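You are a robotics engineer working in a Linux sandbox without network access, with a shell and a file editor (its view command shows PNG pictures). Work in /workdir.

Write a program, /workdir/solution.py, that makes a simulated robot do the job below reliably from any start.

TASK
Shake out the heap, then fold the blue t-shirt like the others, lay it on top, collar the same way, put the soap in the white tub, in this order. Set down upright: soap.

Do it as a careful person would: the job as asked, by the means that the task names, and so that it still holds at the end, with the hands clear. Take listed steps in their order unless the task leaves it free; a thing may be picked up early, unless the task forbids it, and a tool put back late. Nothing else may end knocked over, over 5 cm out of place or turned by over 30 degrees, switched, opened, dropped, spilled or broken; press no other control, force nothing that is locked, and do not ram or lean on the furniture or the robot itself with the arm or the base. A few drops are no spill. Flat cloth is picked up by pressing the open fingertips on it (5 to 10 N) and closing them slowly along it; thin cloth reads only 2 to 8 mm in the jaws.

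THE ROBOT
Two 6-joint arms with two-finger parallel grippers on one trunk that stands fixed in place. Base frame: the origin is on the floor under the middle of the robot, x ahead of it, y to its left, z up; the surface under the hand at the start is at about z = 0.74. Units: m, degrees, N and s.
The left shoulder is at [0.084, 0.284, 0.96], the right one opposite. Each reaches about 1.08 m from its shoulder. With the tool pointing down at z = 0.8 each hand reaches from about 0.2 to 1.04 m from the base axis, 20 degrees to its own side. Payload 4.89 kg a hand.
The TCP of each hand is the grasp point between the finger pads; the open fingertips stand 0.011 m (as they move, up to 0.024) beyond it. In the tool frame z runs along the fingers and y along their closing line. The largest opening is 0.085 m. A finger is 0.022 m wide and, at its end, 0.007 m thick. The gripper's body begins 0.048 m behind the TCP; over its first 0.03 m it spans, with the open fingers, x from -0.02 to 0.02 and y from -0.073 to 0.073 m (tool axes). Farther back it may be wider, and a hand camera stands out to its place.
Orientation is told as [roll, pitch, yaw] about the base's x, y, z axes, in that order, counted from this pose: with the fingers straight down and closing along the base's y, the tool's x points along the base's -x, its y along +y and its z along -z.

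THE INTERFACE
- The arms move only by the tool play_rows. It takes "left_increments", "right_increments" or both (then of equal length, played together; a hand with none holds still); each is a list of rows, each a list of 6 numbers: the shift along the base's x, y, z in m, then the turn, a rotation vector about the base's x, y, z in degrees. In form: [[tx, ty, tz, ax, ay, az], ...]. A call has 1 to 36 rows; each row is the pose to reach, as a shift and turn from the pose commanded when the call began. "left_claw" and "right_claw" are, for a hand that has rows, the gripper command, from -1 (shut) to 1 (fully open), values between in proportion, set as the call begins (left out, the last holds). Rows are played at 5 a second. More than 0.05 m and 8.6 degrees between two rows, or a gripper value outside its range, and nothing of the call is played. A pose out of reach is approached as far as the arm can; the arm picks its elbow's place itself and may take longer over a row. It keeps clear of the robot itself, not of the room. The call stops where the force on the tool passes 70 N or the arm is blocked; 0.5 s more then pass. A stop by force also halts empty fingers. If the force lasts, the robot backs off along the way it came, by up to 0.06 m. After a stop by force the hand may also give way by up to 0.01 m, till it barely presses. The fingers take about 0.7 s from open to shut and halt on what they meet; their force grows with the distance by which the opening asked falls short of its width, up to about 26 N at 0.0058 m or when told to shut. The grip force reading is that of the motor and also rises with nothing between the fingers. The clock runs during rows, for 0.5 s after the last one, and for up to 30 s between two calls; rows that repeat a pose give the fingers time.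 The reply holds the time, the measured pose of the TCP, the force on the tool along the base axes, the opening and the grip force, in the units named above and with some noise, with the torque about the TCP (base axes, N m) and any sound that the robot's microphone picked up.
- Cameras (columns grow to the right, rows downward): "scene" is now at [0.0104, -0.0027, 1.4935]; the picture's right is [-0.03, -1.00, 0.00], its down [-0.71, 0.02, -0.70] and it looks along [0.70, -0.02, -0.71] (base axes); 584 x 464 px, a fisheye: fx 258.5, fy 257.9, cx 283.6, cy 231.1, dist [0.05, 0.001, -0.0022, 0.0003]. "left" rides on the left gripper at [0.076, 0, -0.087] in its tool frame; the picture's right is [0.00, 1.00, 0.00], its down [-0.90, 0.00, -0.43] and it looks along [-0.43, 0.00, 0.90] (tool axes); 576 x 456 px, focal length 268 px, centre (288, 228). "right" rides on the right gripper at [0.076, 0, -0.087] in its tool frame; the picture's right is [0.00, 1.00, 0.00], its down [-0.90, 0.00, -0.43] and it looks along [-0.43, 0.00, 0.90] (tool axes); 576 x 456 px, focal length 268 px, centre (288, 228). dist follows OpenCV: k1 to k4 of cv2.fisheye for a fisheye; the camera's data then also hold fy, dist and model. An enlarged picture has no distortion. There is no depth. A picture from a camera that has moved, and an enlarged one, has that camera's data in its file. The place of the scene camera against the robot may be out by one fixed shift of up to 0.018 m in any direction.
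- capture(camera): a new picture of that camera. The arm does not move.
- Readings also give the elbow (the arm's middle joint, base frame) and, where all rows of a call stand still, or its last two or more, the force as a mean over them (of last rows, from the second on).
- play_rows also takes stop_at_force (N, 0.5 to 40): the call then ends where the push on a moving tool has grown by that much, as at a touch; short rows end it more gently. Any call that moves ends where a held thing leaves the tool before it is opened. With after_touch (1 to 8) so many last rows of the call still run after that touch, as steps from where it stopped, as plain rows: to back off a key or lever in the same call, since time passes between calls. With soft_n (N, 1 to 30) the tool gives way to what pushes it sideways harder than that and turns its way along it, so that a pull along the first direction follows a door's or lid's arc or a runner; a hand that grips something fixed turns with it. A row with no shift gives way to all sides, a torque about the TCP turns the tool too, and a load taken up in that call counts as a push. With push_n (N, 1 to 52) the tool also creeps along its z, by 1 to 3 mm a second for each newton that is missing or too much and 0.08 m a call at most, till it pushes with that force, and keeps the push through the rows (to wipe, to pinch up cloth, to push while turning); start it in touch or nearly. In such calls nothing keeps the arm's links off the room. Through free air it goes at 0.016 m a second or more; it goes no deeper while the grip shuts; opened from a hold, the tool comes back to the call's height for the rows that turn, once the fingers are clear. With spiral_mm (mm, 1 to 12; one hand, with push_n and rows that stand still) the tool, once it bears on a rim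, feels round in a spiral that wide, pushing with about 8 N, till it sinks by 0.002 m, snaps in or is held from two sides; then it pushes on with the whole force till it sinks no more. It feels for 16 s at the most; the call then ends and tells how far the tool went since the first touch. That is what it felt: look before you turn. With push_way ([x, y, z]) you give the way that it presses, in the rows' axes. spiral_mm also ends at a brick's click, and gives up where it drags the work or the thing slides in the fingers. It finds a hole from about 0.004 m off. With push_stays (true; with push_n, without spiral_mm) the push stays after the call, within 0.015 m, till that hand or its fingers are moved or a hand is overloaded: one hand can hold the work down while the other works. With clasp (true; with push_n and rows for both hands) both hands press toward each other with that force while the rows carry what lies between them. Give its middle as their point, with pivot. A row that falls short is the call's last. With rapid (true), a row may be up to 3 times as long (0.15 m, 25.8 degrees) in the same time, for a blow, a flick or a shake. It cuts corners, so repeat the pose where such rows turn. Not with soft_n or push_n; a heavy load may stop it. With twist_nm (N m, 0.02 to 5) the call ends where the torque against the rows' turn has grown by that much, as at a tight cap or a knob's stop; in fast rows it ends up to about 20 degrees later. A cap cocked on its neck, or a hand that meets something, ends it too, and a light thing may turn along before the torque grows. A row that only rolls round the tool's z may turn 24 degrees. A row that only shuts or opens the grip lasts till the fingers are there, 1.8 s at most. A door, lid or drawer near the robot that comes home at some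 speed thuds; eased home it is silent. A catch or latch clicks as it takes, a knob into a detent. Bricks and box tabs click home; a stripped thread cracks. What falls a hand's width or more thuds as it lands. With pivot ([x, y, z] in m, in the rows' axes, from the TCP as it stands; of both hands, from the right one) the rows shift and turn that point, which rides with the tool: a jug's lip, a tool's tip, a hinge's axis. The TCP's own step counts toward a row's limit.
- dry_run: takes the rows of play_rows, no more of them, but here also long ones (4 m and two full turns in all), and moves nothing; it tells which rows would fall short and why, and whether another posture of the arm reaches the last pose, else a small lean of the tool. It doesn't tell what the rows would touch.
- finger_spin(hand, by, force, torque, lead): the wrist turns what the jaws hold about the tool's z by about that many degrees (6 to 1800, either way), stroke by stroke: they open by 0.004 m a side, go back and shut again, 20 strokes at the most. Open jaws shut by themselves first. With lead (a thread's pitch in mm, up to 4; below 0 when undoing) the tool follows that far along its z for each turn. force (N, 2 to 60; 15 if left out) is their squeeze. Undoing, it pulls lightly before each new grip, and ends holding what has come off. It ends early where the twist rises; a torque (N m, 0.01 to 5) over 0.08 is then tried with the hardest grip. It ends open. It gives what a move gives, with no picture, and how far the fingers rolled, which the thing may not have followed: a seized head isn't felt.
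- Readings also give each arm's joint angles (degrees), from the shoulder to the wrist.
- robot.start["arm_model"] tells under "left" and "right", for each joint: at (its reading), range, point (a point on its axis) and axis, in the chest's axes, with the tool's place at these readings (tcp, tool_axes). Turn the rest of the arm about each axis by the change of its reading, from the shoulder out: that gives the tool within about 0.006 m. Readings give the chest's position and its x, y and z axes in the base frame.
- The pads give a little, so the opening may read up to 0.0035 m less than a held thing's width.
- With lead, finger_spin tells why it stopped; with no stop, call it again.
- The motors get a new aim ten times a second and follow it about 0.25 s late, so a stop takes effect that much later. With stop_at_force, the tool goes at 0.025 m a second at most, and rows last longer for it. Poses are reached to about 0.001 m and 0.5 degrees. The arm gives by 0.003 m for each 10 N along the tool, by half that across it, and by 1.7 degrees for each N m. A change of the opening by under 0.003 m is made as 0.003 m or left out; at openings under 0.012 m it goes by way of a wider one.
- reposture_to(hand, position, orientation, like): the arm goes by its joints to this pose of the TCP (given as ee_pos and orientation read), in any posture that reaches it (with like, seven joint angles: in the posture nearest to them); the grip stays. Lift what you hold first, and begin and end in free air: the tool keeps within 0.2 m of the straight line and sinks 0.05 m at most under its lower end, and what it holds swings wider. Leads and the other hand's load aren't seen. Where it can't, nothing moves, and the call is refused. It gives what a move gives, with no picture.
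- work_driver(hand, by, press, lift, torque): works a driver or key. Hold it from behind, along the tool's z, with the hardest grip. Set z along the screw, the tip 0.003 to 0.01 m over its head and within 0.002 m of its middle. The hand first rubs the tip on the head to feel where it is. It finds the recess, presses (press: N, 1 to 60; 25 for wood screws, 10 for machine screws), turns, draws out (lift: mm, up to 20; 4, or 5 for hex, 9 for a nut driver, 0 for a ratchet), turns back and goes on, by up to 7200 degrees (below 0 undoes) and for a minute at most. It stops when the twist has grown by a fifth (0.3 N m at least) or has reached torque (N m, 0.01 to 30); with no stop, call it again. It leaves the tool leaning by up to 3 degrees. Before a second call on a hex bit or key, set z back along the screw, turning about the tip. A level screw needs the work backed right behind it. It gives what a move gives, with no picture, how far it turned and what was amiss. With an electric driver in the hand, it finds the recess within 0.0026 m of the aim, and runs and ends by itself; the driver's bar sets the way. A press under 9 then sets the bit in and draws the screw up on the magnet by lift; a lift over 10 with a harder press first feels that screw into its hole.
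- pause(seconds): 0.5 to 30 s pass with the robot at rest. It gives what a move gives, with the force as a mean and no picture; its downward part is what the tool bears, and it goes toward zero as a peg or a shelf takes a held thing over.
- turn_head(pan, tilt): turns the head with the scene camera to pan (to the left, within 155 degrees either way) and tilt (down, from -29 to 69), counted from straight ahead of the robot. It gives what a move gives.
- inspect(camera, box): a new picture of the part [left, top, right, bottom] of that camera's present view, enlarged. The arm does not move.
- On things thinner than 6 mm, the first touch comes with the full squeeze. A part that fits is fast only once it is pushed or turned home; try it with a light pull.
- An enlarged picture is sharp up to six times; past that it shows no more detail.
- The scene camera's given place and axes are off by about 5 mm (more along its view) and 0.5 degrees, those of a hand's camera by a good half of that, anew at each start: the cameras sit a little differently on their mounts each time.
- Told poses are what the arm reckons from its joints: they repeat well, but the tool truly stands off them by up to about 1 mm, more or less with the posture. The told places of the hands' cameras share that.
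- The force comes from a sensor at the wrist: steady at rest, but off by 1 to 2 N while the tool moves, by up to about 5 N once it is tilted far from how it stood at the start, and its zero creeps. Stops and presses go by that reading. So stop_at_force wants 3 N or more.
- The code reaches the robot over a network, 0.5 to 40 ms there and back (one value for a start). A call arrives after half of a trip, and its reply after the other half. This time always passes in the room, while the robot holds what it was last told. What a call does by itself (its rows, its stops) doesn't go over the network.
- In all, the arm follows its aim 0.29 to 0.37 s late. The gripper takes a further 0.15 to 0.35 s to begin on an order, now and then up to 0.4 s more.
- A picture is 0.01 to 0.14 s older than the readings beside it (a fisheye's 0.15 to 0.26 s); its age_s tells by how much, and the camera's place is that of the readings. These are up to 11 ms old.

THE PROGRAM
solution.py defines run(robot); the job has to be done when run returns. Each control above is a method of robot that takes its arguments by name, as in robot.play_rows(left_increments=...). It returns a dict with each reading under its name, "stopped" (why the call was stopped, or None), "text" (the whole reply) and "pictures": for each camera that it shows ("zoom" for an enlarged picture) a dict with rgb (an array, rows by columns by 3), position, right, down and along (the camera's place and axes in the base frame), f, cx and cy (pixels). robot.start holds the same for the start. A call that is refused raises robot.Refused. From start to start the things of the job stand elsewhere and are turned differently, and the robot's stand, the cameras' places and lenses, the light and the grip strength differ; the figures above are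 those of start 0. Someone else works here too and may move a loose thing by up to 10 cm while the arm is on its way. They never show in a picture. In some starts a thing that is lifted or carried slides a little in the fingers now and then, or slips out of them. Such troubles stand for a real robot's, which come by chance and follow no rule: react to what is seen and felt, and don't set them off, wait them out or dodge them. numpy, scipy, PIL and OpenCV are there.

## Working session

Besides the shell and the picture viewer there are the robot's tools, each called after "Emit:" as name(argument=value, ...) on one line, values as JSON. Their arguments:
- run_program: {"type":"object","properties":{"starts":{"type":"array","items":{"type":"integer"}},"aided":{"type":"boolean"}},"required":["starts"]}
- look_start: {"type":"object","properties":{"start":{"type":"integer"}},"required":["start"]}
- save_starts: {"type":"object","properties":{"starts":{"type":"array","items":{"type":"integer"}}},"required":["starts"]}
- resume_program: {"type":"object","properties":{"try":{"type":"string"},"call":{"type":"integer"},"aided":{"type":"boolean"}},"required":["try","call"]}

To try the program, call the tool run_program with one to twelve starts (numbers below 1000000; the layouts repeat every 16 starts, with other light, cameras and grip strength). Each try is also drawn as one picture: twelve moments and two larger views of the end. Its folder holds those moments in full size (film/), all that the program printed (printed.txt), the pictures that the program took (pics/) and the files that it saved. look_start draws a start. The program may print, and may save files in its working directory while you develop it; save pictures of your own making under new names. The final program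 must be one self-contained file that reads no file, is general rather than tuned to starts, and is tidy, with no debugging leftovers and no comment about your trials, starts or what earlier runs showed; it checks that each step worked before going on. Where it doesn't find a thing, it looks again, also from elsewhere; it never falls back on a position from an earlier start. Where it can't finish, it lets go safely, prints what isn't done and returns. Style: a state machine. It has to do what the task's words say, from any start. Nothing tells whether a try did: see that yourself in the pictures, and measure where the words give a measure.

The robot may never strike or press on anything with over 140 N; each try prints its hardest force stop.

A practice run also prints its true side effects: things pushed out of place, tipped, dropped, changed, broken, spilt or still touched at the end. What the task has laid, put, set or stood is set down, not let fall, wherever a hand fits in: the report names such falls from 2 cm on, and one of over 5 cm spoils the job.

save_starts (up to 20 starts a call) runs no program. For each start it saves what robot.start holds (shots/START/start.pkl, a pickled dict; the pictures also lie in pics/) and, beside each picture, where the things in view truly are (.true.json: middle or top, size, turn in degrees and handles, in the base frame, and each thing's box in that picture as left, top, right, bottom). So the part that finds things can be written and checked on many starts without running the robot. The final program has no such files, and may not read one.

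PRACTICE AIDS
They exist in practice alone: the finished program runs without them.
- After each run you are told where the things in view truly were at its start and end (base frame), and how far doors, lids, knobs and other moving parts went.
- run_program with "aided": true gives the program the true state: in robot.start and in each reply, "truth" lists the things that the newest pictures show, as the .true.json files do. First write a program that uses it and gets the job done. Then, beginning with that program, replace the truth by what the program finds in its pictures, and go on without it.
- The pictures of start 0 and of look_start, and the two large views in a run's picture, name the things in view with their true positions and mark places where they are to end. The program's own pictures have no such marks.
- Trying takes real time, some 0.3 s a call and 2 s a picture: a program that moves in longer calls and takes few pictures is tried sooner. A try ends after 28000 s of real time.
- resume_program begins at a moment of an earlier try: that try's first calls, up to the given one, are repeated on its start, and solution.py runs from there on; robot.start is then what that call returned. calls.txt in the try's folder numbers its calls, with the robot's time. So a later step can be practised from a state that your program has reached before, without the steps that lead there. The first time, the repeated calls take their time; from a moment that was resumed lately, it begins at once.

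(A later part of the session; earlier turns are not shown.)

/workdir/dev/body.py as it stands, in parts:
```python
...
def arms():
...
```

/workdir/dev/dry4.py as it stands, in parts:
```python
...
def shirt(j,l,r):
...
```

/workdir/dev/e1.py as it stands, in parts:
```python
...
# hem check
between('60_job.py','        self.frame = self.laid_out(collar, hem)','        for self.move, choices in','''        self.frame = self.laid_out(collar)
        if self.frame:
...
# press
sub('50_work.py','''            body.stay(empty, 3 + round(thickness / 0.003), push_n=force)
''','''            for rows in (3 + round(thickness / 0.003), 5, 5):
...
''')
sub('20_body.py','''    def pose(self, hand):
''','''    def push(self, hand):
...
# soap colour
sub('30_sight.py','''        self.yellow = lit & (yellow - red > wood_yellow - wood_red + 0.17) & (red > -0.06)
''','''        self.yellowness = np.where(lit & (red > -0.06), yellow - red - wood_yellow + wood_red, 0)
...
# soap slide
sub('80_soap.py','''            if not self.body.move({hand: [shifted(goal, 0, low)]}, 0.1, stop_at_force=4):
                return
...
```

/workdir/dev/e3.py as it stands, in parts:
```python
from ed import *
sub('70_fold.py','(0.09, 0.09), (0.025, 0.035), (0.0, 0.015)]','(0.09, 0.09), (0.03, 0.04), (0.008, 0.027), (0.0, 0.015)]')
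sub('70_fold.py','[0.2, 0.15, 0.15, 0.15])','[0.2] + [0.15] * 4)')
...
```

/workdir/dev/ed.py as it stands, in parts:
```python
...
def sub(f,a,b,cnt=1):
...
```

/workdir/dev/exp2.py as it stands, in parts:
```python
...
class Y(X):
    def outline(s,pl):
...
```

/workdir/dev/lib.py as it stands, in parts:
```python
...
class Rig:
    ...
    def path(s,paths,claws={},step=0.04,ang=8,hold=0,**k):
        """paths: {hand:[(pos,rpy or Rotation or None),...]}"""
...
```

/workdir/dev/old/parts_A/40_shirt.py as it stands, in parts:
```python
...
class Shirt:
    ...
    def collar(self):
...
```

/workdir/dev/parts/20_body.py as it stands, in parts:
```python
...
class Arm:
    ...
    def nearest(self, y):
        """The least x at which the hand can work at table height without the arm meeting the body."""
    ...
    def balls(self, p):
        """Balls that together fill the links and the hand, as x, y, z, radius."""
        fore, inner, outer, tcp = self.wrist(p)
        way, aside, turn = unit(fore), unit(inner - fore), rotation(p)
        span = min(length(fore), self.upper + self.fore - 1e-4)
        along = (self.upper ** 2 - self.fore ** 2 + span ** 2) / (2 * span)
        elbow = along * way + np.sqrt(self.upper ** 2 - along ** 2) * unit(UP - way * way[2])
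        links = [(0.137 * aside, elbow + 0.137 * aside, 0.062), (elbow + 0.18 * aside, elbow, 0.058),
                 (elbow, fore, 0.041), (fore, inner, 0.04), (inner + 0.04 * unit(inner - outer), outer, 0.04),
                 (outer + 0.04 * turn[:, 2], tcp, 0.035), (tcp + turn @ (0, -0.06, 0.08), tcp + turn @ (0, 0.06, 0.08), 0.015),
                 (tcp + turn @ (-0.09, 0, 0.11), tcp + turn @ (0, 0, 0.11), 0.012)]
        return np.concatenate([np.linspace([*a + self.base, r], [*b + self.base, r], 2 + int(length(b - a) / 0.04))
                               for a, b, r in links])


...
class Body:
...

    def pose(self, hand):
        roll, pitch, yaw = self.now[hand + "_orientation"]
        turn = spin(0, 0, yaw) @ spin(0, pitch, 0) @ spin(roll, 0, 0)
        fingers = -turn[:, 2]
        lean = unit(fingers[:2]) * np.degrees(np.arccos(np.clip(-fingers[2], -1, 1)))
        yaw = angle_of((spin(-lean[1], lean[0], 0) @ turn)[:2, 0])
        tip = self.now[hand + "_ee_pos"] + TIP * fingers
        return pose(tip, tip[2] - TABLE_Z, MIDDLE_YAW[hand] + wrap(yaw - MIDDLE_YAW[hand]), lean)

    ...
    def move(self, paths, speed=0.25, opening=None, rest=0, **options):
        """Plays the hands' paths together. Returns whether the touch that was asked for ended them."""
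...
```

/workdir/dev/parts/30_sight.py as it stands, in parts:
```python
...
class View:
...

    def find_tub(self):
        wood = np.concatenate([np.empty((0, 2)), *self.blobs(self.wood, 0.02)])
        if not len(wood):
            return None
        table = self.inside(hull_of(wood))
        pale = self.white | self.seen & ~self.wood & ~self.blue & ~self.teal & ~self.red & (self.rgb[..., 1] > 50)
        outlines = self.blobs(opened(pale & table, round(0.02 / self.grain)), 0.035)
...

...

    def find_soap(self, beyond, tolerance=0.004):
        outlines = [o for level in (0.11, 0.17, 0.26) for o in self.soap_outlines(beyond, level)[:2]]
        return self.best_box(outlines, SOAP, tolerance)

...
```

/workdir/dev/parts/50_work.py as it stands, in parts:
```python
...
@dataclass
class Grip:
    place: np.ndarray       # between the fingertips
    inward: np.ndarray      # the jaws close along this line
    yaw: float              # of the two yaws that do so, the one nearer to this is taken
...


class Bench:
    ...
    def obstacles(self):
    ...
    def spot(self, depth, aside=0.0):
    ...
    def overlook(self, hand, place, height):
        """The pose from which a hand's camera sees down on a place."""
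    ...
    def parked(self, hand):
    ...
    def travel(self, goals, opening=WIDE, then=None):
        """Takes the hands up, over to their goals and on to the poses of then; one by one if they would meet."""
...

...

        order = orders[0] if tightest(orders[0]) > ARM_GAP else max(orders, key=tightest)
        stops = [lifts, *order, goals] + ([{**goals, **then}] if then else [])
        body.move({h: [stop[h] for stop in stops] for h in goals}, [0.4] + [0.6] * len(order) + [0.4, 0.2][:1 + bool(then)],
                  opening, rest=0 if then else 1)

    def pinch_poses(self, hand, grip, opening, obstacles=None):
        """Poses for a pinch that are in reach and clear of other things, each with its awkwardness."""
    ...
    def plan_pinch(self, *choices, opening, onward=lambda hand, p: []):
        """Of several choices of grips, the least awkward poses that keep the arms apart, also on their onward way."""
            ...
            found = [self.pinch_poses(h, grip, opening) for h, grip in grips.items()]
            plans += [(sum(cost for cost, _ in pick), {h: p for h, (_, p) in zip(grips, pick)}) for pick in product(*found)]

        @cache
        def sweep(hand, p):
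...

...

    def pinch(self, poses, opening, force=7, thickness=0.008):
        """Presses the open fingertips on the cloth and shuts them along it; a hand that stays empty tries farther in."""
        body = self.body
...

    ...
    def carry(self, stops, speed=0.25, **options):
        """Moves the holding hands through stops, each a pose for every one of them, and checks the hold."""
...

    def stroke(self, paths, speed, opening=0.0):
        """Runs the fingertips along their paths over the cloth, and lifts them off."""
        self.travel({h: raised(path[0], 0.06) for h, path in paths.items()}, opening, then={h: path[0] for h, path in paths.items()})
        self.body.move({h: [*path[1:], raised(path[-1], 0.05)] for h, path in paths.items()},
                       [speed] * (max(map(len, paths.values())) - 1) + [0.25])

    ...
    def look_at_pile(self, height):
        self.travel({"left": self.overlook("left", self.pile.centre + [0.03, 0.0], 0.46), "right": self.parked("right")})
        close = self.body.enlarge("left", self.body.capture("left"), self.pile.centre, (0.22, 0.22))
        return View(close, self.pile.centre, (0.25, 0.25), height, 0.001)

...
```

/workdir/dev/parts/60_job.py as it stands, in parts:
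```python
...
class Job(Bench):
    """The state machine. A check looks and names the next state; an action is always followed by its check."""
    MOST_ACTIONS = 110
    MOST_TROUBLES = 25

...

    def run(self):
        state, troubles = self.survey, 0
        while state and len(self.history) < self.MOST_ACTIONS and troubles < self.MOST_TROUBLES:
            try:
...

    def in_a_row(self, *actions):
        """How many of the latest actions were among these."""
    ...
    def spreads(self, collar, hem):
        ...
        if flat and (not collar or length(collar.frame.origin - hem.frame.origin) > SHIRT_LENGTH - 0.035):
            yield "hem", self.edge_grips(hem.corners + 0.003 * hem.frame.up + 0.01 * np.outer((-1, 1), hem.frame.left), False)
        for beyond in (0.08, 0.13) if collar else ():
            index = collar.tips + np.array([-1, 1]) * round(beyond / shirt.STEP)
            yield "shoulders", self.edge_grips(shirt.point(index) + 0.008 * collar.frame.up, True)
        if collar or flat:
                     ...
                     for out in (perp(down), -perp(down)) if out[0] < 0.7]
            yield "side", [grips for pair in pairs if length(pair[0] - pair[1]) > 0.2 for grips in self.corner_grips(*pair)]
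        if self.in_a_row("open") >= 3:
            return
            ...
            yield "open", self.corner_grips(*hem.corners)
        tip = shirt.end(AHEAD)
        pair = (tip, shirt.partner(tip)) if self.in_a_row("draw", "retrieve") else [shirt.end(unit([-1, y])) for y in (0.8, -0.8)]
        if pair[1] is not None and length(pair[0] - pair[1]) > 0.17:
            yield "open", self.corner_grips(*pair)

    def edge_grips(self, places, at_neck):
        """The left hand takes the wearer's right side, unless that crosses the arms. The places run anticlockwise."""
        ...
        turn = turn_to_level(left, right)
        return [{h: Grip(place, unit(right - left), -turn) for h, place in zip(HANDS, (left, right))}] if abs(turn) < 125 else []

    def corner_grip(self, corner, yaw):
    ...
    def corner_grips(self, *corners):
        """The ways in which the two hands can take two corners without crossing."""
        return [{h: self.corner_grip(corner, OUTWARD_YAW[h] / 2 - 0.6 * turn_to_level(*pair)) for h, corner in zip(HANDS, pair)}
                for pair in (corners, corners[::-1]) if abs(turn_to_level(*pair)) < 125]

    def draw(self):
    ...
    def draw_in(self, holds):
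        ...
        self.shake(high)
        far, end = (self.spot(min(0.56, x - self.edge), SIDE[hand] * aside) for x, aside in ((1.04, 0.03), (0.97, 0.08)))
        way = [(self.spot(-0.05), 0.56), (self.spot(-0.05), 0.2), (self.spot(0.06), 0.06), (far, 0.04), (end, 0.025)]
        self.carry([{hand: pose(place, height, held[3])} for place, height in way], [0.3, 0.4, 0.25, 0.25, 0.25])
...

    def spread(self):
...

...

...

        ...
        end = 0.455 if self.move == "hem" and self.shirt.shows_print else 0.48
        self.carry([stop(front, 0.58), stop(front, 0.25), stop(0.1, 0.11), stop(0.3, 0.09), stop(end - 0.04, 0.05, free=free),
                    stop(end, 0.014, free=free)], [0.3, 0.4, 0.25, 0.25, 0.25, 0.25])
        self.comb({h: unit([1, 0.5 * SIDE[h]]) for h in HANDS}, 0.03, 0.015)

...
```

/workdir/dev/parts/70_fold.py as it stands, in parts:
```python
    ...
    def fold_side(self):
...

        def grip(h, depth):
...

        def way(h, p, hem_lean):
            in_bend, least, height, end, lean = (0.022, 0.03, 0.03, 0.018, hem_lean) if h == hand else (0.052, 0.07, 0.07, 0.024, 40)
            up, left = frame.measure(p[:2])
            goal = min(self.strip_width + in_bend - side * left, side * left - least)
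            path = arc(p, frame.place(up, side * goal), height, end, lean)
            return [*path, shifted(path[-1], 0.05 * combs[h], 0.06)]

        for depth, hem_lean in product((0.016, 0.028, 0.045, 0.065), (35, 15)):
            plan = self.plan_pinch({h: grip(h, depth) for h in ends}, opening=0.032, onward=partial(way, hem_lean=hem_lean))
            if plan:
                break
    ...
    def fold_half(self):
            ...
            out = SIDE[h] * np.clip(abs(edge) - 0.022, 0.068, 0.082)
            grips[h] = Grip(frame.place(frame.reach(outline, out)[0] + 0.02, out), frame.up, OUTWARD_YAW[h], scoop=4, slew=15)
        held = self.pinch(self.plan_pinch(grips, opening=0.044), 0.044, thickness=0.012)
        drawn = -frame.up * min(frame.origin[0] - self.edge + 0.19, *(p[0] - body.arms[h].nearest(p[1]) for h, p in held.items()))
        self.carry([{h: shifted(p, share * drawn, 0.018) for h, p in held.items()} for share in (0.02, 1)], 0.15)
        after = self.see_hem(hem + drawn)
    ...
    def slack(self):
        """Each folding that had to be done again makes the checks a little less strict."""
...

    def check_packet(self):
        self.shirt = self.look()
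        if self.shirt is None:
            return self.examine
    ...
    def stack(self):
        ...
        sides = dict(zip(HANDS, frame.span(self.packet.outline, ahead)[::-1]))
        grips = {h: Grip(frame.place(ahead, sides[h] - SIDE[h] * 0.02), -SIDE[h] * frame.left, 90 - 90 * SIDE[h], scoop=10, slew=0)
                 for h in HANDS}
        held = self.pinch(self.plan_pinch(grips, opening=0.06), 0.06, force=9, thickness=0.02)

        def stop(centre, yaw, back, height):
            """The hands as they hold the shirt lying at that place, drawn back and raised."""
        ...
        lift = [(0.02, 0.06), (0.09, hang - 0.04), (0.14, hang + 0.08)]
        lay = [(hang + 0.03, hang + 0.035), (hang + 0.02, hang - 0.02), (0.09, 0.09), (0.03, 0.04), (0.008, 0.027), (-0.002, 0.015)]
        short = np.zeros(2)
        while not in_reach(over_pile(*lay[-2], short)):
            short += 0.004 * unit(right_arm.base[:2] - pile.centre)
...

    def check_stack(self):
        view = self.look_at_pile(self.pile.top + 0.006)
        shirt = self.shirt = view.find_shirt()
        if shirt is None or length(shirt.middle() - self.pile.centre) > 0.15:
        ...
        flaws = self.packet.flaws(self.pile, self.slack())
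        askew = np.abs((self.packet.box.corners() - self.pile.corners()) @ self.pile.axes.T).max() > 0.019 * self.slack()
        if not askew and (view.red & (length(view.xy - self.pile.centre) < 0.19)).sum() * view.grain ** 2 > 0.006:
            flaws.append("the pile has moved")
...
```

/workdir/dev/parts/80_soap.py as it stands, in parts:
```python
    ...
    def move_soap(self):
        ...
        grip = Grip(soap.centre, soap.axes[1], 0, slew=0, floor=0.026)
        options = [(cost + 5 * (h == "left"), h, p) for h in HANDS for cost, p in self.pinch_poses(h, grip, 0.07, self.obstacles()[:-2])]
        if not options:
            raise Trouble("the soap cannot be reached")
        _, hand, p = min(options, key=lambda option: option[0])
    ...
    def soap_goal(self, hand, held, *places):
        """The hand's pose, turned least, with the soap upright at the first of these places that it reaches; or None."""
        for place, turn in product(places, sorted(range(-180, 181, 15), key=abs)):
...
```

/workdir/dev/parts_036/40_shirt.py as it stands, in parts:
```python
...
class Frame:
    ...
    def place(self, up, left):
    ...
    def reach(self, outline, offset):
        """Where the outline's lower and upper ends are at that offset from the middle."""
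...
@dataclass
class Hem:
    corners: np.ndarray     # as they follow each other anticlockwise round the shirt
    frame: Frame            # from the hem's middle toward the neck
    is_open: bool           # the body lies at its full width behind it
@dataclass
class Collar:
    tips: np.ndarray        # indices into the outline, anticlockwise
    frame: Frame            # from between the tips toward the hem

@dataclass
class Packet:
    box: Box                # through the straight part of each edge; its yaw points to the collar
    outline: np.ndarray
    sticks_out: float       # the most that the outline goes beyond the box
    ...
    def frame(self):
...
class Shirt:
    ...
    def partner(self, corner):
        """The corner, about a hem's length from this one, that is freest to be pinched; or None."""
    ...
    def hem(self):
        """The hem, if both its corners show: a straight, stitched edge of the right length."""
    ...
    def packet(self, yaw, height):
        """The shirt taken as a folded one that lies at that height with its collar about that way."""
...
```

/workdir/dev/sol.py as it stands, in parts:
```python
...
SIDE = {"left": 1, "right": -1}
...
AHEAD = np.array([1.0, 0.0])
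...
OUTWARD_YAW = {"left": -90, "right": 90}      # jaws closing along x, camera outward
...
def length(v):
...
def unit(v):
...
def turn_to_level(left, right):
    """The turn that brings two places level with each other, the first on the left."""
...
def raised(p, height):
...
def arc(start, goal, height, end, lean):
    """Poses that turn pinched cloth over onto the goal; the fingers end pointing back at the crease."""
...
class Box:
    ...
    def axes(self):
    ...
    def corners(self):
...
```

```bash
cd /workdir/dev; cp -r parts parts_043; python3 - <<'E'
from ed import *
sub('20_body.py','''(outer + 0.04 * turn[:, 2], tcp, 0.035), (tcp + turn @ (0, -0.06, 0.08), tcp + turn @ (0, 0.06, 0.08), 0.015),
''','''(outer + 0.04 * turn[:, 2], tcp, 0.035),
                 (tcp + turn @ (0, -0.06, 0.08), tcp + turn @ (0, 0.06, 0.08), 0.015),
''')
sub('20_body.py','''    def pose(self, hand):
''','''    def pose(self, hand):
        """The hand's pose by the latest readings."""
''')
sub('30_sight.py','''    def find_tub(self):
''','''    def find_tub(self):
        """The white tub: the pale patch on the table that has its shape."""
''')
sub('30_sight.py','''    def find_soap(self, beyond, tolerance=0.004):
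''','''    def find_soap(self, beyond, tolerance=0.004):
        """The soap, if it stands upright farther out than that x."""
''')
sub('40_shirt.py','''class Packet:
''','''class Packet:
    """A folded shirt."""
''')
sub('40_shirt.py','''class Collar:
''','''class Collar:
    """The neck opening in an outline."""
''')
sub('40_shirt.py','''class Hem:
''','''class Hem:
    """The shirt's lower edge in an outline."""
''')
sub('50_work.py','''class Grip:
''','''class Grip:
    """Where and how something is to be taken."""
''')
sub('50_work.py','''        stops = [lifts, *order, goals] + ([{**goals, **then}] if then else [])
        body.move({h: [stop[h] for stop in stops] for h in goals}, [0.4] + [0.6] * len(order) + [0.4, 0.2][:1 + bool(then)],
                  opening, rest=0 if then else 1)
''','''        stops, speeds = [lifts, *order, goals], [0.4, *[0.6] * len(order), 0.4]
        if then:
            stops, speeds = [*stops, {**goals, **then}], [*speeds, 0.2]
        body.move({h: [stop[h] for stop in stops] for h in goals}, speeds, opening, rest=0 if then else 1)
''')
sub('50_work.py','''            plans += [(sum(cost for cost, _ in pick), {h: p for h, (_, p) in zip(grips, pick)}) for pick in product(*found)]
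''','''            plans += [(sum(cost for cost, _ in pick), {h: p for h, (_, p) in zip(grips, pick)})
                      for pick in product(*found)]
''')
sub('50_work.py','''"""Presses the open fingertips on the cloth and shuts them along it; a hand that stays empty tries farther in."""''','''"""Presses the open fingertips on the cloth and shuts them along it; an empty hand tries again farther in."""''')
sub('50_work.py','''        self.travel({h: raised(path[0], 0.06) for h, path in paths.items()}, opening, then={h: path[0] for h, path in paths.items()})
''','''        starts = {h: path[0] for h, path in paths.items()}
        self.travel({h: raised(p, 0.06) for h, p in starts.items()}, 0.0, then=starts)
''')
sub('50_work.py','''def stroke(self, paths, speed, opening=0.0):
        """Runs the fingertips''','''def stroke(self, paths, speed):
        """Runs the shut fingertips''')
sub('50_work.py','''        self.travel({"left": self.overlook("left", self.pile.centre + [0.03, 0.0], 0.46), "right": self.parked("right")})
''','''        above = self.overlook("left", self.pile.centre + [0.03, 0.0], 0.46)
        self.travel({"left": above, "right": self.parked("right")})
''')
sub('60_job.py','''            yield "hem", self.edge_grips(hem.corners + 0.003 * hem.frame.up + 0.01 * np.outer((-1, 1), hem.frame.left), False)
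''','''            inside = 0.003 * hem.frame.up + 0.01 * np.outer((-1, 1), hem.frame.left)
            yield "hem", self.edge_grips(hem.corners + inside, at_neck=False)
''')
sub('60_job.py','0.008 * collar.frame.up, True)','0.008 * collar.frame.up, at_neck=True)')
sub('60_job.py','''            yield "side", [grips for pair in pairs if length(pair[0] - pair[1]) > 0.2 for grips in self.corner_grips(*pair)]
''','''            yield "side", [grips for a, b in pairs if length(a - b) > 0.2 for grips in self.corner_grips(a, b)]
''')
sub('60_job.py','''        tip = shirt.end(AHEAD)
        pair = (tip, shirt.partner(tip)) if self.in_a_row("draw", "retrieve") else [shirt.end(unit([-1, y])) for y in (0.8, -0.8)]
        if pair[1] is not None and length(pair[0] - pair[1]) > 0.17:
            yield "open", self.corner_grips(*pair)
''','''        if self.in_a_row("draw", "retrieve"):
            a, b = shirt.end(AHEAD), shirt.partner(shirt.end(AHEAD))
        else:
            a, b = (shirt.end(unit([-1, y])) for y in (0.8, -0.8))
        if b is not None and length(a - b) > 0.17:
            yield "open", self.corner_grips(a, b)
''')
sub('60_job.py','''        return [{h: Grip(place, unit(right - left), -turn) for h, place in zip(HANDS, (left, right))}] if abs(turn) < 125 else []
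''','''        grips = {h: Grip(place, unit(right - left), -turn) for h, place in zip(HANDS, (left, right))}
        return [grips] if abs(turn) < 125 else []
''')
sub('60_job.py','''        return [{h: self.corner_grip(corner, OUTWARD_YAW[h] / 2 - 0.6 * turn_to_level(*pair)) for h, corner in zip(HANDS, pair)}
                for pair in (corners, corners[::-1]) if abs(turn_to_level(*pair)) < 125]
''','''        ways = [(pair, turn_to_level(*pair)) for pair in (corners, corners[::-1])]
        return [{h: self.corner_grip(corner, OUTWARD_YAW[h] / 2 - 0.6 * turn) for h, corner in zip(HANDS, pair)}
                for pair, turn in ways if abs(turn) < 125]
''')
sub('60_job.py','''        far, end = (self.spot(min(0.56, x - self.edge), SIDE[hand] * aside) for x, aside in ((1.04, 0.03), (0.97, 0.08)))
''','''        far = self.spot(min(0.56, 1.04 - self.edge), SIDE[hand] * 0.03)
        end = self.spot(min(0.56, 0.97 - self.edge), SIDE[hand] * 0.08)
''')
sub('60_job.py','''        self.carry([stop(front, 0.58), stop(front, 0.25), stop(0.1, 0.11), stop(0.3, 0.09), stop(end - 0.04, 0.05, free=free),
                    stop(end, 0.014, free=free)], [0.3, 0.4, 0.25, 0.25, 0.25, 0.25])
''','''        way = [stop(front, 0.58), stop(front, 0.25), stop(0.1, 0.11), stop(0.3, 0.09),
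               stop(end - 0.04, 0.05, free=free), stop(end, 0.014, free=free)]
        self.carry(way, [0.3, 0.4, 0.25, 0.25, 0.25, 0.25])
''')
sub('60_job.py','''    def run(self):
''','''    def run(self):
        """Goes from state to state until the job is done or has been tried for long enough."""
''')
sub('60_job.py','MOST_ACTIONS = 110','MOST_ACTIONS = 80')
sub('70_fold.py','''            in_bend, least, height, end, lean = (0.022, 0.03, 0.03, 0.018, hem_lean) if h == hand else (0.052, 0.07, 0.07, 0.024, 40)
''','''            in_bend, least, end, lean = (0.022, 0.03, 0.018, hem_lean) if h == hand else (0.052, 0.07, 0.024, 40)
''')
sub('70_fold.py','''path = arc(p, frame.place(up, side * goal), height, end, lean)''','''path = arc(p, frame.place(up, side * goal), least, end, lean)''')
sub('70_fold.py','''            plan = self.plan_pinch({h: grip(h, depth) for h in ends}, opening=0.032, onward=partial(way, hem_lean=hem_lean))
''','''            grips = {h: grip(h, depth) for h in ends}
            plan = self.plan_pinch(grips, opening=0.032, onward=partial(way, hem_lean=hem_lean))
''')
sub('70_fold.py','''            grips[h] = Grip(frame.place(frame.reach(outline, out)[0] + 0.02, out), frame.up, OUTWARD_YAW[h], scoop=4, slew=15)
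''','''            shoulder = frame.place(frame.reach(outline, out)[0] + 0.02, out)
            grips[h] = Grip(shoulder, frame.up, OUTWARD_YAW[h], scoop=4, slew=15)
''')
sub('70_fold.py','''        drawn = -frame.up * min(frame.origin[0] - self.edge + 0.19, *(p[0] - body.arms[h].nearest(p[1]) for h, p in held.items()))
''','''        room = min(p[0] - body.arms[h].nearest(p[1]) for h, p in held.items())
        drawn = -frame.up * min(frame.origin[0] - self.edge + 0.19, room)
''')
sub('70_fold.py','''        grips = {h: Grip(frame.place(ahead, sides[h] - SIDE[h] * 0.02), -SIDE[h] * frame.left, 90 - 90 * SIDE[h], scoop=10, slew=0)
                 for h in HANDS}
''','''        grips = {h: Grip(frame.place(ahead, sides[h] - SIDE[h] * 0.02), -SIDE[h] * frame.left, 90 - 90 * SIDE[h],
                         scoop=10, slew=0) for h in HANDS}
''')
sub('70_fold.py','''        lay = [(hang + 0.03, hang + 0.035), (hang + 0.02, hang - 0.02), (0.09, 0.09), (0.03, 0.04), (0.008, 0.027), (-0.002, 0.015)]
''','''        lay = [(hang + 0.03, hang + 0.035), (hang + 0.02, hang - 0.02), (0.09, 0.09), (0.03, 0.04), (0.008, 0.027),
               (-0.002, 0.015)]
''')
sub('70_fold.py','''        askew = np.abs((self.packet.box.corners() - self.pile.corners()) @ self.pile.axes.T).max() > 0.019 * self.slack()
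''','''        offsets = (self.packet.box.corners() - self.pile.corners()) @ self.pile.axes.T
        askew = np.abs(offsets).max() > 0.019 * self.slack()
''')
sub('70_fold.py','''    def check_packet(self):
''','''    def check_packet(self):
        """Measures the folded shirt against the pile; one that is not neat is shaken out again."""
''')
sub('70_fold.py','''    def check_stack(self):
''','''    def check_stack(self):
        """Measures how the shirt lies on the pile."""
''')
sub('80_soap.py','''        options = [(cost + 5 * (h == "left"), h, p) for h in HANDS for cost, p in self.pinch_poses(h, grip, 0.07, self.obstacles()[:-2])]
''','''        options = [(cost + 5 * (h == "left"), h, p)
                   for h in HANDS for cost, p in self.pinch_poses(h, grip, 0.07, self.obstacles()[:-2])]
''')
sub('80_soap.py','''"""The hand's pose, turned least, with the soap upright at the first of these places that it reaches; or None."""''','''"""The least turned pose with the soap upright at the first of these places that is in reach; or None."""''')
E
grep -n '.\{121,\}' parts/*.py | cut -c1-200
cat > x7.py <<'E'
def main(robot):
    job = Job(robot); job.MOST_ACTIONS = 36
    job.run()
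E
python3 build.py x7; python3 -c "import sol"; diff <(cat parts_043/*.py) <(cat parts/*.py) | grep -c '^[<>]'
```

```text
98
```

Emit:
run_program(starts=[400,401,403,404,406,407,409,410,411,412,414,415])

```text
start 400: the program ran to its end; ended at 300 s after 163 calls; force stops 0; side effects: none; picture: runs/044_start400/film.png
truly, at the start (base frame, m): blue t-shirt middle [0.615, 0.13, 0.775], its own corners (two of the hem, then the upper outer ends) [[0.534, 0.135, 0.742], [0.61, 0.153, 0.741], [0.632, 0.032, 0.741], [0.554, 0.203, 0.743]], the middle of its top edge [0.706, 0.077, 0.741], 17% lying open; soap middle [0.763, 0.48, 0.772], turned 121.0 degrees; wash tub top [0.56, -0.245, 0.744], turned -102.0 degrees; folded red t-shirt middle [0.514, 0.503, 0.775], turned -87.0 degrees; folded white t-shirt middle [0.523, 0.508, 0.754], turned -88.0 degrees; t-shirt tray middle [0.518, 0.504, 0.746], turned -87.0 degrees; white tub middle [0.56, -0.245, 0.777], turned -102.0 degrees; small dish middle [0.763, 0.48, 0.745], turned 126.0 degrees
truly, at the end (base frame, m): blue t-shirt middle [0.507, 0.498, 0.798], its own corners (two of the hem, then the upper outer ends) [[0.622, 0.544, 0.799], [0.625, 0.452, 0.796], [0.495, 0.443, 0.79], [0.504, 0.573, 0.794]], the middle of its top edge [0.626, 0.506, 0.792], 29% lying open; soap middle [0.561, -0.25, 0.772], turned 121.0 degrees; wash tub top [0.562, -0.246, 0.744], turned -103.0 degrees; folded red t-shirt middle [0.514, 0.503, 0.775], turned -87.0 degrees

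start 401: the program ran to its end; ended at 255 s after 139 calls; force stops 0; side effects: none; picture: runs/044_start401/film.png
truly, at the start (base frame, m): blue t-shirt middle [0.597, 0.06, 0.775], its own corners (two of the hem, then the upper outer ends) [[0.678, 0.055, 0.742], [0.602, 0.037, 0.741], [0.58, 0.158, 0.741], [0.658, -0.013, 0.743]], the middle of its top edge [0.506, 0.113, 0.741], 17% lying open; soap middle [0.771, 0.432, 0.772], turned 93.0 degrees; wash tub top [0.531, -0.328, 0.744], turned -110.0 degrees; white tub middle [0.531, -0.328, 0.777], turned -110.0 degrees; folded red t-shirt middle [0.542, 0.426, 0.775], turned -85.0 degrees; folded white t-shirt middle [0.552, 0.432, 0.754], turned -87.0 degrees; t-shirt tray middle [0.546, 0.427, 0.746], turned -86.0 degrees; small dish middle [0.771, 0.432, 0.745], turned 98.0 degrees
truly, at the end (base frame, m): blue t-shirt middle [0.54, 0.423, 0.799], its own corners (two of the hem, then the upper outer ends) [[0.642, 0.467, 0.792], [0.652, 0.389, 0.789], [0.538, 0.344, 0.794], [0.518, 0.537, 0.795]], the middle of its top edge [0.66, 0.424, 0.791], 26% lying open; soap middle [0.53, -0.344, 0.772], turned 93.0 degrees; wash tub top [0.531, -0.328, 0.744], turned -110.0 degrees; green shorts middle [0.527, 0.917, 0.777], its own corners (two of the hem, then the upper outer ends) [[0.475, 0.926, 0.745], [0.48, 0.809, 0.745], [0.588, 0.794, 0.747], [0.615, 0.944, 0.747]], the middle of its top edge [0.543, 0.839, 0.745], 18% lying open

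start 403: the program ran to its end; ended at 336 s after 181 calls; force stops 0; side effects: none; picture: runs/044_start403/film.png
truly, at the start (base frame, m): blue t-shirt middle [0.747, 0.11, 0.775], its own corners (two of the hem, then the upper outer ends) [[0.828, 0.105, 0.742], [0.752, 0.087, 0.741], [0.73, 0.208, 0.741], [0.808, 0.037, 0.743]], the middle of its top edge [0.656, 0.163, 0.741], 17% lying open; soap middle [0.932, 0.432, 0.772], turned 0.0 degrees; wash tub top [0.748, -0.309, 0.744], turned -84.0 degrees; folded red t-shirt middle [0.682, 0.527, 0.775], turned -91.0 degrees; folded white t-shirt middle [0.689, 0.528, 0.754], turned -93.0 degrees; t-shirt tray middle [0.686, 0.528, 0.746], turned -92.0 degrees; white tub middle [0.748, -0.309, 0.777], turned -84.0 degrees; small dish middle [0.932, 0.432, 0.745], turned 5.0 degrees
truly, at the end (base frame, m): blue t-shirt middle [0.673, 0.531, 0.799], its own corners (two of the hem, then the upper outer ends) [[0.798, 0.577, 0.789], [0.787, 0.46, 0.795], [0.659, 0.459, 0.795], [0.636, 0.581, 0.794]], the middle of its top edge [0.789, 0.535, 0.793], 29% lying open; soap middle [0.749, -0.315, 0.772], turned 1.0 degrees; wash tub top [0.748, -0.309, 0.744], turned -84.0 degrees

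start 404: the program ran to its end; ended at 891 s after 425 calls; force stops 0; side effects: none; picture: runs/044_start404/film.png
truly, at the start (base frame, m): blue t-shirt middle [0.747, 0.01, 0.775], its own corners (two of the hem, then the upper outer ends) [[0.828, 0.005, 0.742], [0.752, -0.013, 0.741], [0.73, 0.108, 0.741], [0.808, -0.063, 0.743]], the middle of its top edge [0.656, 0.063, 0.741], 17% lying open; soap middle [0.943, 0.281, 0.772], turned 53.0 degrees; wash tub top [0.706, -0.36, 0.744], turned -68.0 degrees; folded red t-shirt middle [0.677, 0.43, 0.775], turned -83.0 degrees; folded white t-shirt middle [0.687, 0.438, 0.754], turned -85.0 degrees; t-shirt tray middle [0.681, 0.431, 0.746], turned -84.0 degrees; white tub middle [0.706, -0.36, 0.777], turned -68.0 degrees
truly, at the end (base frame, m): blue t-shirt middle [0.672, 0.43, 0.798], its own corners (two of the hem, then the upper outer ends) [[0.766, 0.478, 0.791], [0.796, 0.383, 0.798], [0.676, 0.332, 0.797], [0.686, 0.506, 0.795]], the middle of its top edge [0.785, 0.439, 0.793], 27% lying open; soap middle [0.702, -0.361, 0.772], turned 55.0 degrees; wash tub top [0.703, -0.36, 0.744], turned -67.0 degrees

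start 406: the program ran to its end; ended at 285 s after 147 calls; force stops 0; side effects: none; picture: runs/044_start406/film.png
truly, at the start (base frame, m): blue t-shirt middle [0.647, 0.11, 0.775], its own corners (two of the hem, then the upper outer ends) [[0.728, 0.105, 0.742], [0.652, 0.087, 0.741], [0.63, 0.208, 0.741], [0.708, 0.037, 0.743]], the middle of its top edge [0.556, 0.163, 0.741], 17% lying open; soap middle [0.813, 0.352, 0.772], turned 90.0 degrees; wash tub top [0.571, -0.243, 0.744], turned -73.0 degrees; white tub middle [0.571, -0.243, 0.777], turned -73.0 degrees; folded red t-shirt middle [0.576, 0.508, 0.775], turned -83.0 degrees; folded white t-shirt middle [0.586, 0.516, 0.754], turned -85.0 degrees; small dish middle [0.813, 0.352, 0.745], turned 95.0 degrees; t-shirt tray middle [0.58, 0.509, 0.746], turned -84.0 degrees
truly, at the end (base frame, m): blue t-shirt middle [0.574, 0.508, 0.798], its own corners (two of the hem, then the upper outer ends) [[0.669, 0.573, 0.792], [0.692, 0.469, 0.794], [0.557, 0.441, 0.795], [0.565, 0.547, 0.796]], the middle of its top edge [0.694, 0.515, 0.791], 28% lying open; soap middle [0.569, -0.247, 0.772], turned 91.0 degrees; wash tub top [0.571, -0.244, 0.744], turned -73.0 degrees; folded red t-shirt middle [0.577, 0.507, 0.775], turned -83.0 degrees

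start 407: the program ran to its end; ended at 964 s after 456 calls; force stops 0; side effects: none; picture: runs/044_start407/film.png
truly, at the start (base frame, m): blue t-shirt middle [0.615, 0.18, 0.775], its own corners (two of the hem, then the upper outer ends) [[0.534, 0.185, 0.742], [0.61, 0.203, 0.741], [0.632, 0.082, 0.741], [0.554, 0.253, 0.743]], the middle of its top edge [0.706, 0.127, 0.741], 17% lying open; soap middle [0.783, 0.413, 0.772], turned 127.0 degrees; wash tub top [0.576, -0.235, 0.744], turned -109.0 degrees; white tub middle [0.576, -0.235, 0.777], turned -109.0 degrees; folded red t-shirt middle [0.523, 0.544, 0.775], turned -87.0 degrees; folded white t-shirt middle [0.532, 0.549, 0.754], turned -88.0 degrees; t-shirt tray middle [0.527, 0.545, 0.746], turned -88.0 degrees
truly, at the end (base frame, m): blue t-shirt middle [0.516, 0.548, 0.797], its own corners (two of the hem, then the upper outer ends) [[0.625, 0.611, 0.789], [0.618, 0.47, 0.789], [0.476, 0.437, 0.802], [0.519, 0.64, 0.802]], the middle of its top edge [0.638, 0.556, 0.791], 29% lying open; soap middle [0.783, 0.413, 0.772], turned 127.0 degrees; wash tub top [0.577, -0.237, 0.744], turned -109.0 degrees; folded red t-shirt middle [0.523, 0.544, 0.775], turned -87.0 degrees; folded white t-shirt middle [0.532, 0.549, 0.754], turned -88.0 degrees

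start 409: the program ran to its end; ended at 290 s after 157 calls; force stops 0; side effects: none; picture: runs/044_start409/film.png
truly, at the start (base frame, m): blue t-shirt middle [0.697, 0.06, 0.775], its own corners (two of the hem, then the upper outer ends) [[0.778, 0.055, 0.742], [0.702, 0.037, 0.741], [0.68, 0.158, 0.741], [0.758, -0.013, 0.743]], the middle of its top edge [0.606, 0.113, 0.741], 17% lying open; soap middle [0.881, 0.373, 0.772], turned -109.0 degrees; wash tub top [0.604, -0.302, 0.744], turned -81.0 degrees; white tub middle [0.604, -0.302, 0.777], turned -81.0 degrees; folded red t-shirt middle [0.628, 0.426, 0.775], turned -93.0 degrees; folded white t-shirt middle [0.634, 0.425, 0.754], turned -94.0 degrees; t-shirt tray middle [0.632, 0.426, 0.746], turned -94.0 degrees
truly, at the end (base frame, m): blue t-shirt middle [0.624, 0.42, 0.799], its own corners (two of the hem, then the upper outer ends) [[0.744, 0.454, 0.793], [0.726, 0.359, 0.795], [0.637, 0.353, 0.795], [0.621, 0.504, 0.802]], the middle of its top edge [0.737, 0.403, 0.794], 27% lying open; soap middle [0.625, -0.283, 0.772], turned -109.0 degrees; wash tub top [0.604, -0.304, 0.744], turned -81.0 degrees

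start 410: the program ran to its end; ended at 942 s after 457 calls; force stops 0; side effects: none; picture: runs/044_start410/film.png
truly, at the start (base frame, m): blue t-shirt middle [0.665, 0.13, 0.775], its own corners (two of the hem, then the upper outer ends) [[0.584, 0.135, 0.742], [0.66, 0.153, 0.741], [0.682, 0.032, 0.741], [0.604, 0.203, 0.743]], the middle of its top edge [0.756, 0.077, 0.741], 17% lying open; soap middle [0.817, 0.35, 0.772], turned -65.0 degrees; wash tub top [0.58, -0.301, 0.744], turned -97.0 degrees; white tub middle [0.58, -0.301, 0.777], turned -97.0 degrees; folded red t-shirt middle [0.573, 0.512, 0.775], turned -87.0 degrees
truly, at the end (base frame, m): blue t-shirt middle [0.57, 0.515, 0.798], its own corners (two of the hem, then the upper outer ends) [[0.687, 0.573, 0.792], [0.689, 0.457, 0.795], [0.526, 0.411, 0.796], [0.562, 0.603, 0.795]], the middle of its top edge [0.683, 0.514, 0.792], 29% lying open; soap middle [0.578, -0.296, 0.772], turned -64.0 degrees; wash tub top [0.58, -0.301, 0.744], turned -97.0 degrees; folded red t-shirt middle [0.574, 0.511, 0.775], turned -87.0 degrees

start 411: the program ran to its end; ended at 584 s after 311 calls; force stops 0; side effects: none; picture: runs/044_start411/film.png
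truly, at the start (base frame, m): blue t-shirt middle [0.614, 0.18, 0.775], its own corners (two of the hem, then the upper outer ends) [[0.534, 0.185, 0.742], [0.61, 0.203, 0.741], [0.632, 0.082, 0.741], [0.554, 0.253, 0.743]], the middle of its top edge [0.706, 0.127, 0.741], 17% lying open; soap middle [0.781, 0.56, 0.772], turned 149.0 degrees; wash tub top [0.541, -0.207, 0.744], turned -74.0 degrees; folded red t-shirt middle [0.535, 0.601, 0.775], turned -91.0 degrees; folded white t-shirt middle [0.542, 0.601, 0.754], turned -93.0 degrees; white tub middle [0.541, -0.207, 0.777], turned -74.0 degrees; t-shirt tray middle [0.539, 0.601, 0.746], turned -92.0 degrees; green shorts middle [0.526, 1.018, 0.777], its own corners (two of the hem, then the upper outer ends) [[0.474, 1.027, 0.745], [0.479, 0.909, 0.745], [0.588, 0.895, 0.747], [0.614, 1.044, 0.747]], the middle of its top edge [0.543, 0.94, 0.745], 18% lying open; red tub middle [0.526, 1.008, 0.777], turned -90.0 degrees
truly, at the end (base frame, m): blue t-shirt middle [0.531, 0.589, 0.798], its own corners (two of the hem, then the upper outer ends) [[0.654, 0.631, 0.789], [0.631, 0.514, 0.794], [0.536, 0.553, 0.79], [0.518, 0.697, 0.796]], the middle of its top edge [0.643, 0.58, 0.794], 28% lying open; soap middle [0.541, -0.211, 0.772], turned 149.0 degrees; wash tub top [0.541, -0.207, 0.744], turned -74.0 degrees; folded red t-shirt middle [0.538, 0.592, 0.775], turned -93.0 degrees; folded white t-shirt middle [0.544, 0.591, 0.754], turned -94.0 degrees; t-shirt tray middle [0.539, 0.601, 0.746], turned -92.0 degrees

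start 412: the program ran to its end; ended at 291 s after 156 calls; force stops 0; side effects: none; picture: runs/044_start412/film.png
truly, at the start (base frame, m): blue t-shirt middle [0.765, 0.13, 0.775], its own corners (two of the hem, then the upper outer ends) [[0.684, 0.135, 0.742], [0.76, 0.153, 0.741], [0.782, 0.032, 0.741], [0.704, 0.203, 0.743]], the middle of its top edge [0.856, 0.077, 0.741], 17% lying open; soap middle [0.901, 0.401, 0.772], turned 85.0 degrees; wash tub top [0.731, -0.302, 0.744], turned -83.0 degrees; white tub middle [0.731, -0.302, 0.777], turned -83.0 degrees; folded red t-shirt middle [0.672, 0.564, 0.775], turned -84.0 degrees; folded white t-shirt middle [0.682, 0.571, 0.754], turned -86.0 degrees; t-shirt tray middle [0.676, 0.565, 0.746], turned -85.0 degrees; small dish middle [0.901, 0.401, 0.745], turned 90.0 degrees
truly, at the end (base frame, m): blue t-shirt middle [0.667, 0.564, 0.798], its own corners (two of the hem, then the upper outer ends) [[0.778, 0.624, 0.797], [0.768, 0.504, 0.789], [0.669, 0.469, 0.8], [0.663, 0.64, 0.794]], the middle of its top edge [0.787, 0.573, 0.791], 27% lying open; soap middle [0.729, -0.302, 0.772], turned 86.0 degrees; wash tub top [0.731, -0.302, 0.744], turned -83.0 degrees

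start 414: the program ran to its end; ended at 981 s after 473 calls; force stops 0; side effects: none; picture: runs/044_start414/film.png
truly, at the start (base frame, m): blue t-shirt middle [0.765, 0.03, 0.775], its own corners (two of the hem, then the upper outer ends) [[0.684, 0.035, 0.742], [0.76, 0.053, 0.741], [0.782, -0.068, 0.741], [0.704, 0.103, 0.743]], the middle of its top edge [0.856, -0.023, 0.741], 17% lying open; soap middle [0.932, 0.332, 0.772], turned -156.0 degrees; wash tub top [0.68, -0.344, 0.744], turned -73.0 degrees; white tub middle [0.68, -0.344, 0.777], turned -73.0 degrees; folded red t-shirt middle [0.666, 0.455, 0.775], turned -93.0 degrees; folded white t-shirt middle [0.673, 0.455, 0.754], turned -94.0 degrees; t-shirt tray middle [0.67, 0.456, 0.746], turned -94.0 degrees; green shorts middle [0.677, 0.867, 0.777], its own corners (two of the hem, then the upper outer ends) [[0.625, 0.876, 0.745], [0.63, 0.759, 0.745], [0.738, 0.744, 0.747], [0.765, 0.894, 0.747]], the middle of its top edge [0.693, 0.789, 0.745], 18% lying open; red tub middle [0.676, 0.858, 0.777], turned -90.0 degrees
truly, at the end (base frame, m): blue t-shirt middle [0.754, 0.058, 0.744], its own corners (two of the hem, then the upper outer ends) [[0.952, 0.226, 0.755], [0.953, -0.11, 0.76], [0.603, -0.132, 0.759], [0.637, 0.31, 0.758]], the middle of its top edge [0.535, 0.062, 0.742], 90% lying open; soap middle [0.932, 0.332, 0.772], turned -156.0 degrees; wash tub top [0.68, -0.344, 0.744], turned -73.0 degrees

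start 415: the program ran to its end; ended at 1033 s after 461 calls; force stops 0; side effects: none; picture: runs/044_start415/film.png
truly, at the start (base frame, m): blue t-shirt middle [0.747, 0.01, 0.775], its own corners (two of the hem, then the upper outer ends) [[0.828, 0.005, 0.742], [0.752, -0.013, 0.741], [0.73, 0.108, 0.741], [0.808, -0.063, 0.743]], the middle of its top edge [0.656, 0.063, 0.741], 17% lying open; soap middle [0.926, 0.257, 0.772], turned 105.0 degrees; wash tub top [0.689, -0.361, 0.744], turned -88.0 degrees; folded red t-shirt middle [0.681, 0.444, 0.775], turned -95.0 degrees; folded white t-shirt middle [0.688, 0.441, 0.754], turned -97.0 degrees; t-shirt tray middle [0.685, 0.445, 0.746], turned -96.0 degrees; white tub middle [0.689, -0.361, 0.777], turned -88.0 degrees; small dish middle [0.926, 0.257, 0.745], turned 110.0 degrees
truly, at the end (base frame, m): blue t-shirt middle [0.798, -0.024, 0.747], its own corners (two of the hem, then the upper outer ends) [[0.73, 0.171, 0.742], [0.96, 0.154, 0.746], [0.985, -0.201, 0.76], [0.521, -0.043, 0.743]], the middle of its top edge [0.753, -0.205, 0.757], 75% lying open; soap middle [0.926, 0.257, 0.772], turned 105.0 degrees; wash tub top [0.689, -0.362, 0.744], turned -88.0 degrees
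```

```bash
cd /workdir/dev; cat summ.py; python3 summ.py 044 | cut -c1-900
```

```text
import sys,glob,re
for d in sorted(glob.glob(f'/workdir/runs/{sys.argv[1]}_start*'),key=lambda s:int(s.split('start')[1])):
    if len(sys.argv)>2 and d.split('start')[1] not in sys.argv[2:]: continue
    out=[]
    for l in open(d+'/log.txt'):
        l=l.rstrip()
        if l.startswith('STATE'):
            w=l.split(); n=w[2] if w[1]=='spread' else w[1]
            if not n.startswith(('check','examine','survey')): out.append(n)
        elif l.startswith('PIC'): out.append('['+l.split()[1][1:3]+']') if 'side_' not in l and 'pileside' not in l else None
        elif l.startswith(('  #','  lane','  gap','SPAN','PACKET','  no shirt','  pile','  see_hem')): pass
        else: out.append('<'+l[:110]+'>')
    print('==',d.split('start')[1],' '.join(out))
== 400 [01] draw [02] open [03] open [04] open [05] shoulders [06] hem [07] fold_side [08] fold_side [09] fold_half [10] stack [11] move_soap <END real 2771>
== 401 [01] draw [02] open [03] side [04] hem [05] smooth [06] fold_side [07] fold_side [08] fold_half [09] stack [10] move_soap <END real 2594>
== 403 [01] draw [02] open [03] open [04] open [05] side [06] hem [07] fold_side [08] fold_side [09] fold_half [10] stack [11] move_soap move_soap <END real 3017>
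== 404 [01] draw [02] draw [03] shoulders [04] open [05] side [06] shoulders [07] hem [08] smooth [09] fold_side [10] fold_side [11] fold_half [12] stack [13] <The shirt does not lie neatly on the pile: sticking out> retrieve [15] open [16] open [17] open [18] draw [19] open [20] open [21] draw [22] open [23] open [24] shoulders [25] hem [26] smooth [27] fold_side [28] fold_side [29] fold_half [30] stack [31] move_soap move_soap <move_soap: the hand does not hold the soap> move_soap <END real 6113>
== 406 [01] draw [02] open [03] open [04] shoulders [05] hem [06] fold_side [07] fold_side [08] fold_half [09] stack [10] move_soap <END real 2782>
== 407 [01] draw [02] open [03] open [04] open [05] side [06] open [07] open [08] side [09] hem [10] side [11] open [12] shoulders [13] hem [14] draw [15] draw [16] open [17] open [18] open [19] side [20] shoulders [21] hem [22] smooth [23] fold_side [24] fold_side [25] <The sides are not folded evenly.> draw [26] open [27] draw [28] open [29] open [30] shoulders [31] hem [32] fold_side [33] fold_side [34] fold_side [35] fold_half [36] stack <Not done: lay it on the pile, put the soap in the tub> <END real 6721>
== 409 [01] draw [02] open [03] open [04] shoulders [05] hem [06] smooth [07] fold_side [08] fold_side [09] fold_half [10] stack [11] move_soap <END real 2762>
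== 410 [01] draw [02] shoulders [03] shoulders [04] hem [05] fold_side [06] fold_side [07] fold_half [08] <The fold is not neat: collar to the side, collar off the edge> retrieve [09] draw [10] open [11] open [12] open [13] draw [14] draw [15] open [16] draw [17] draw [18] open [19] shoulders [20] hem [21] fold_side [22] fold_side [23] fold_half [24] <The fold is not neat: collar off the edge> retrieve [25] draw [26] open [27] open [28] hem [29] fold_side [30] fold_side [31] fold_half [32] stack [33] move_soap <END real 6180>
== 411 [01] draw [02] open [03] open [04] open [05] shoulders [06] hem [07] smooth [08] fold_side [09] fold_side [10] fold_half [11] <The fold is not neat: collar off the edge> retrieve [12] draw [13] open [14] open [15] side [16] shoulders [17] hem [18] smooth [19] smooth [20] fold_side [21] fold_side [22] fold_half [23] stack [24] move_soap <END real 4571>
== 412 [01] draw [02] open [03] shoulders [04] hem [05] smooth [06] fold_side [07] fold_side [08] fold_half [09] stack [10] move_soap move_soap <END real 2801>
== 414 [01] draw [02] open [03] open [04] shoulders [05] hem [06] smooth [07] fold_side [08] fold_side [09] fold_half [10] stack [11] <The shirt does not lie neatly on the pile: size, collar off the edge> retrieve [13] open [14] open [15] side [16] side [17] shoulders [18] hem [19] smooth [20] fold_side [21] fold_side [22] fold_half [23] stack [24] <The shirt does not lie neatly on the pile: size> retrieve [26] draw [27] open [28] open [29] open [30] draw [31] open [32] open <spread: the fingers do not get hold of the cloth> [33] open [34] draw [35] open [36] open [37] open [38] hem <Not done: shake out the heap, fold the shirt, lay it on the pile, put the soap in the tub> <END real 6478>
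== 415 [01] draw [02] draw [03] open [04] open [05] open [06] side [07] draw [08] open <spread: a move ended early: stopped in row 12 (right hand): the held thing left the tool; the commanded pose i> [09] draw [10] draw [11] shoulders [12] side [13] side [14] side [15] side [16] side [17] hem [18] shoulders [19] hem [20] smooth [21] fold_side [22] fold_side [23] fold_half [24] stack [25] <The shirt does not lie neatly on the pile: size, collar off the edge> retrieve [27] draw [28] open [29] open [30] open [31] draw [32] draw [33] open [34] draw [35] draw [36] open [37] open <Not done: shake out the heap, fold the shirt, lay it on the pile, put the soap in the tub> <END real 6643>
```

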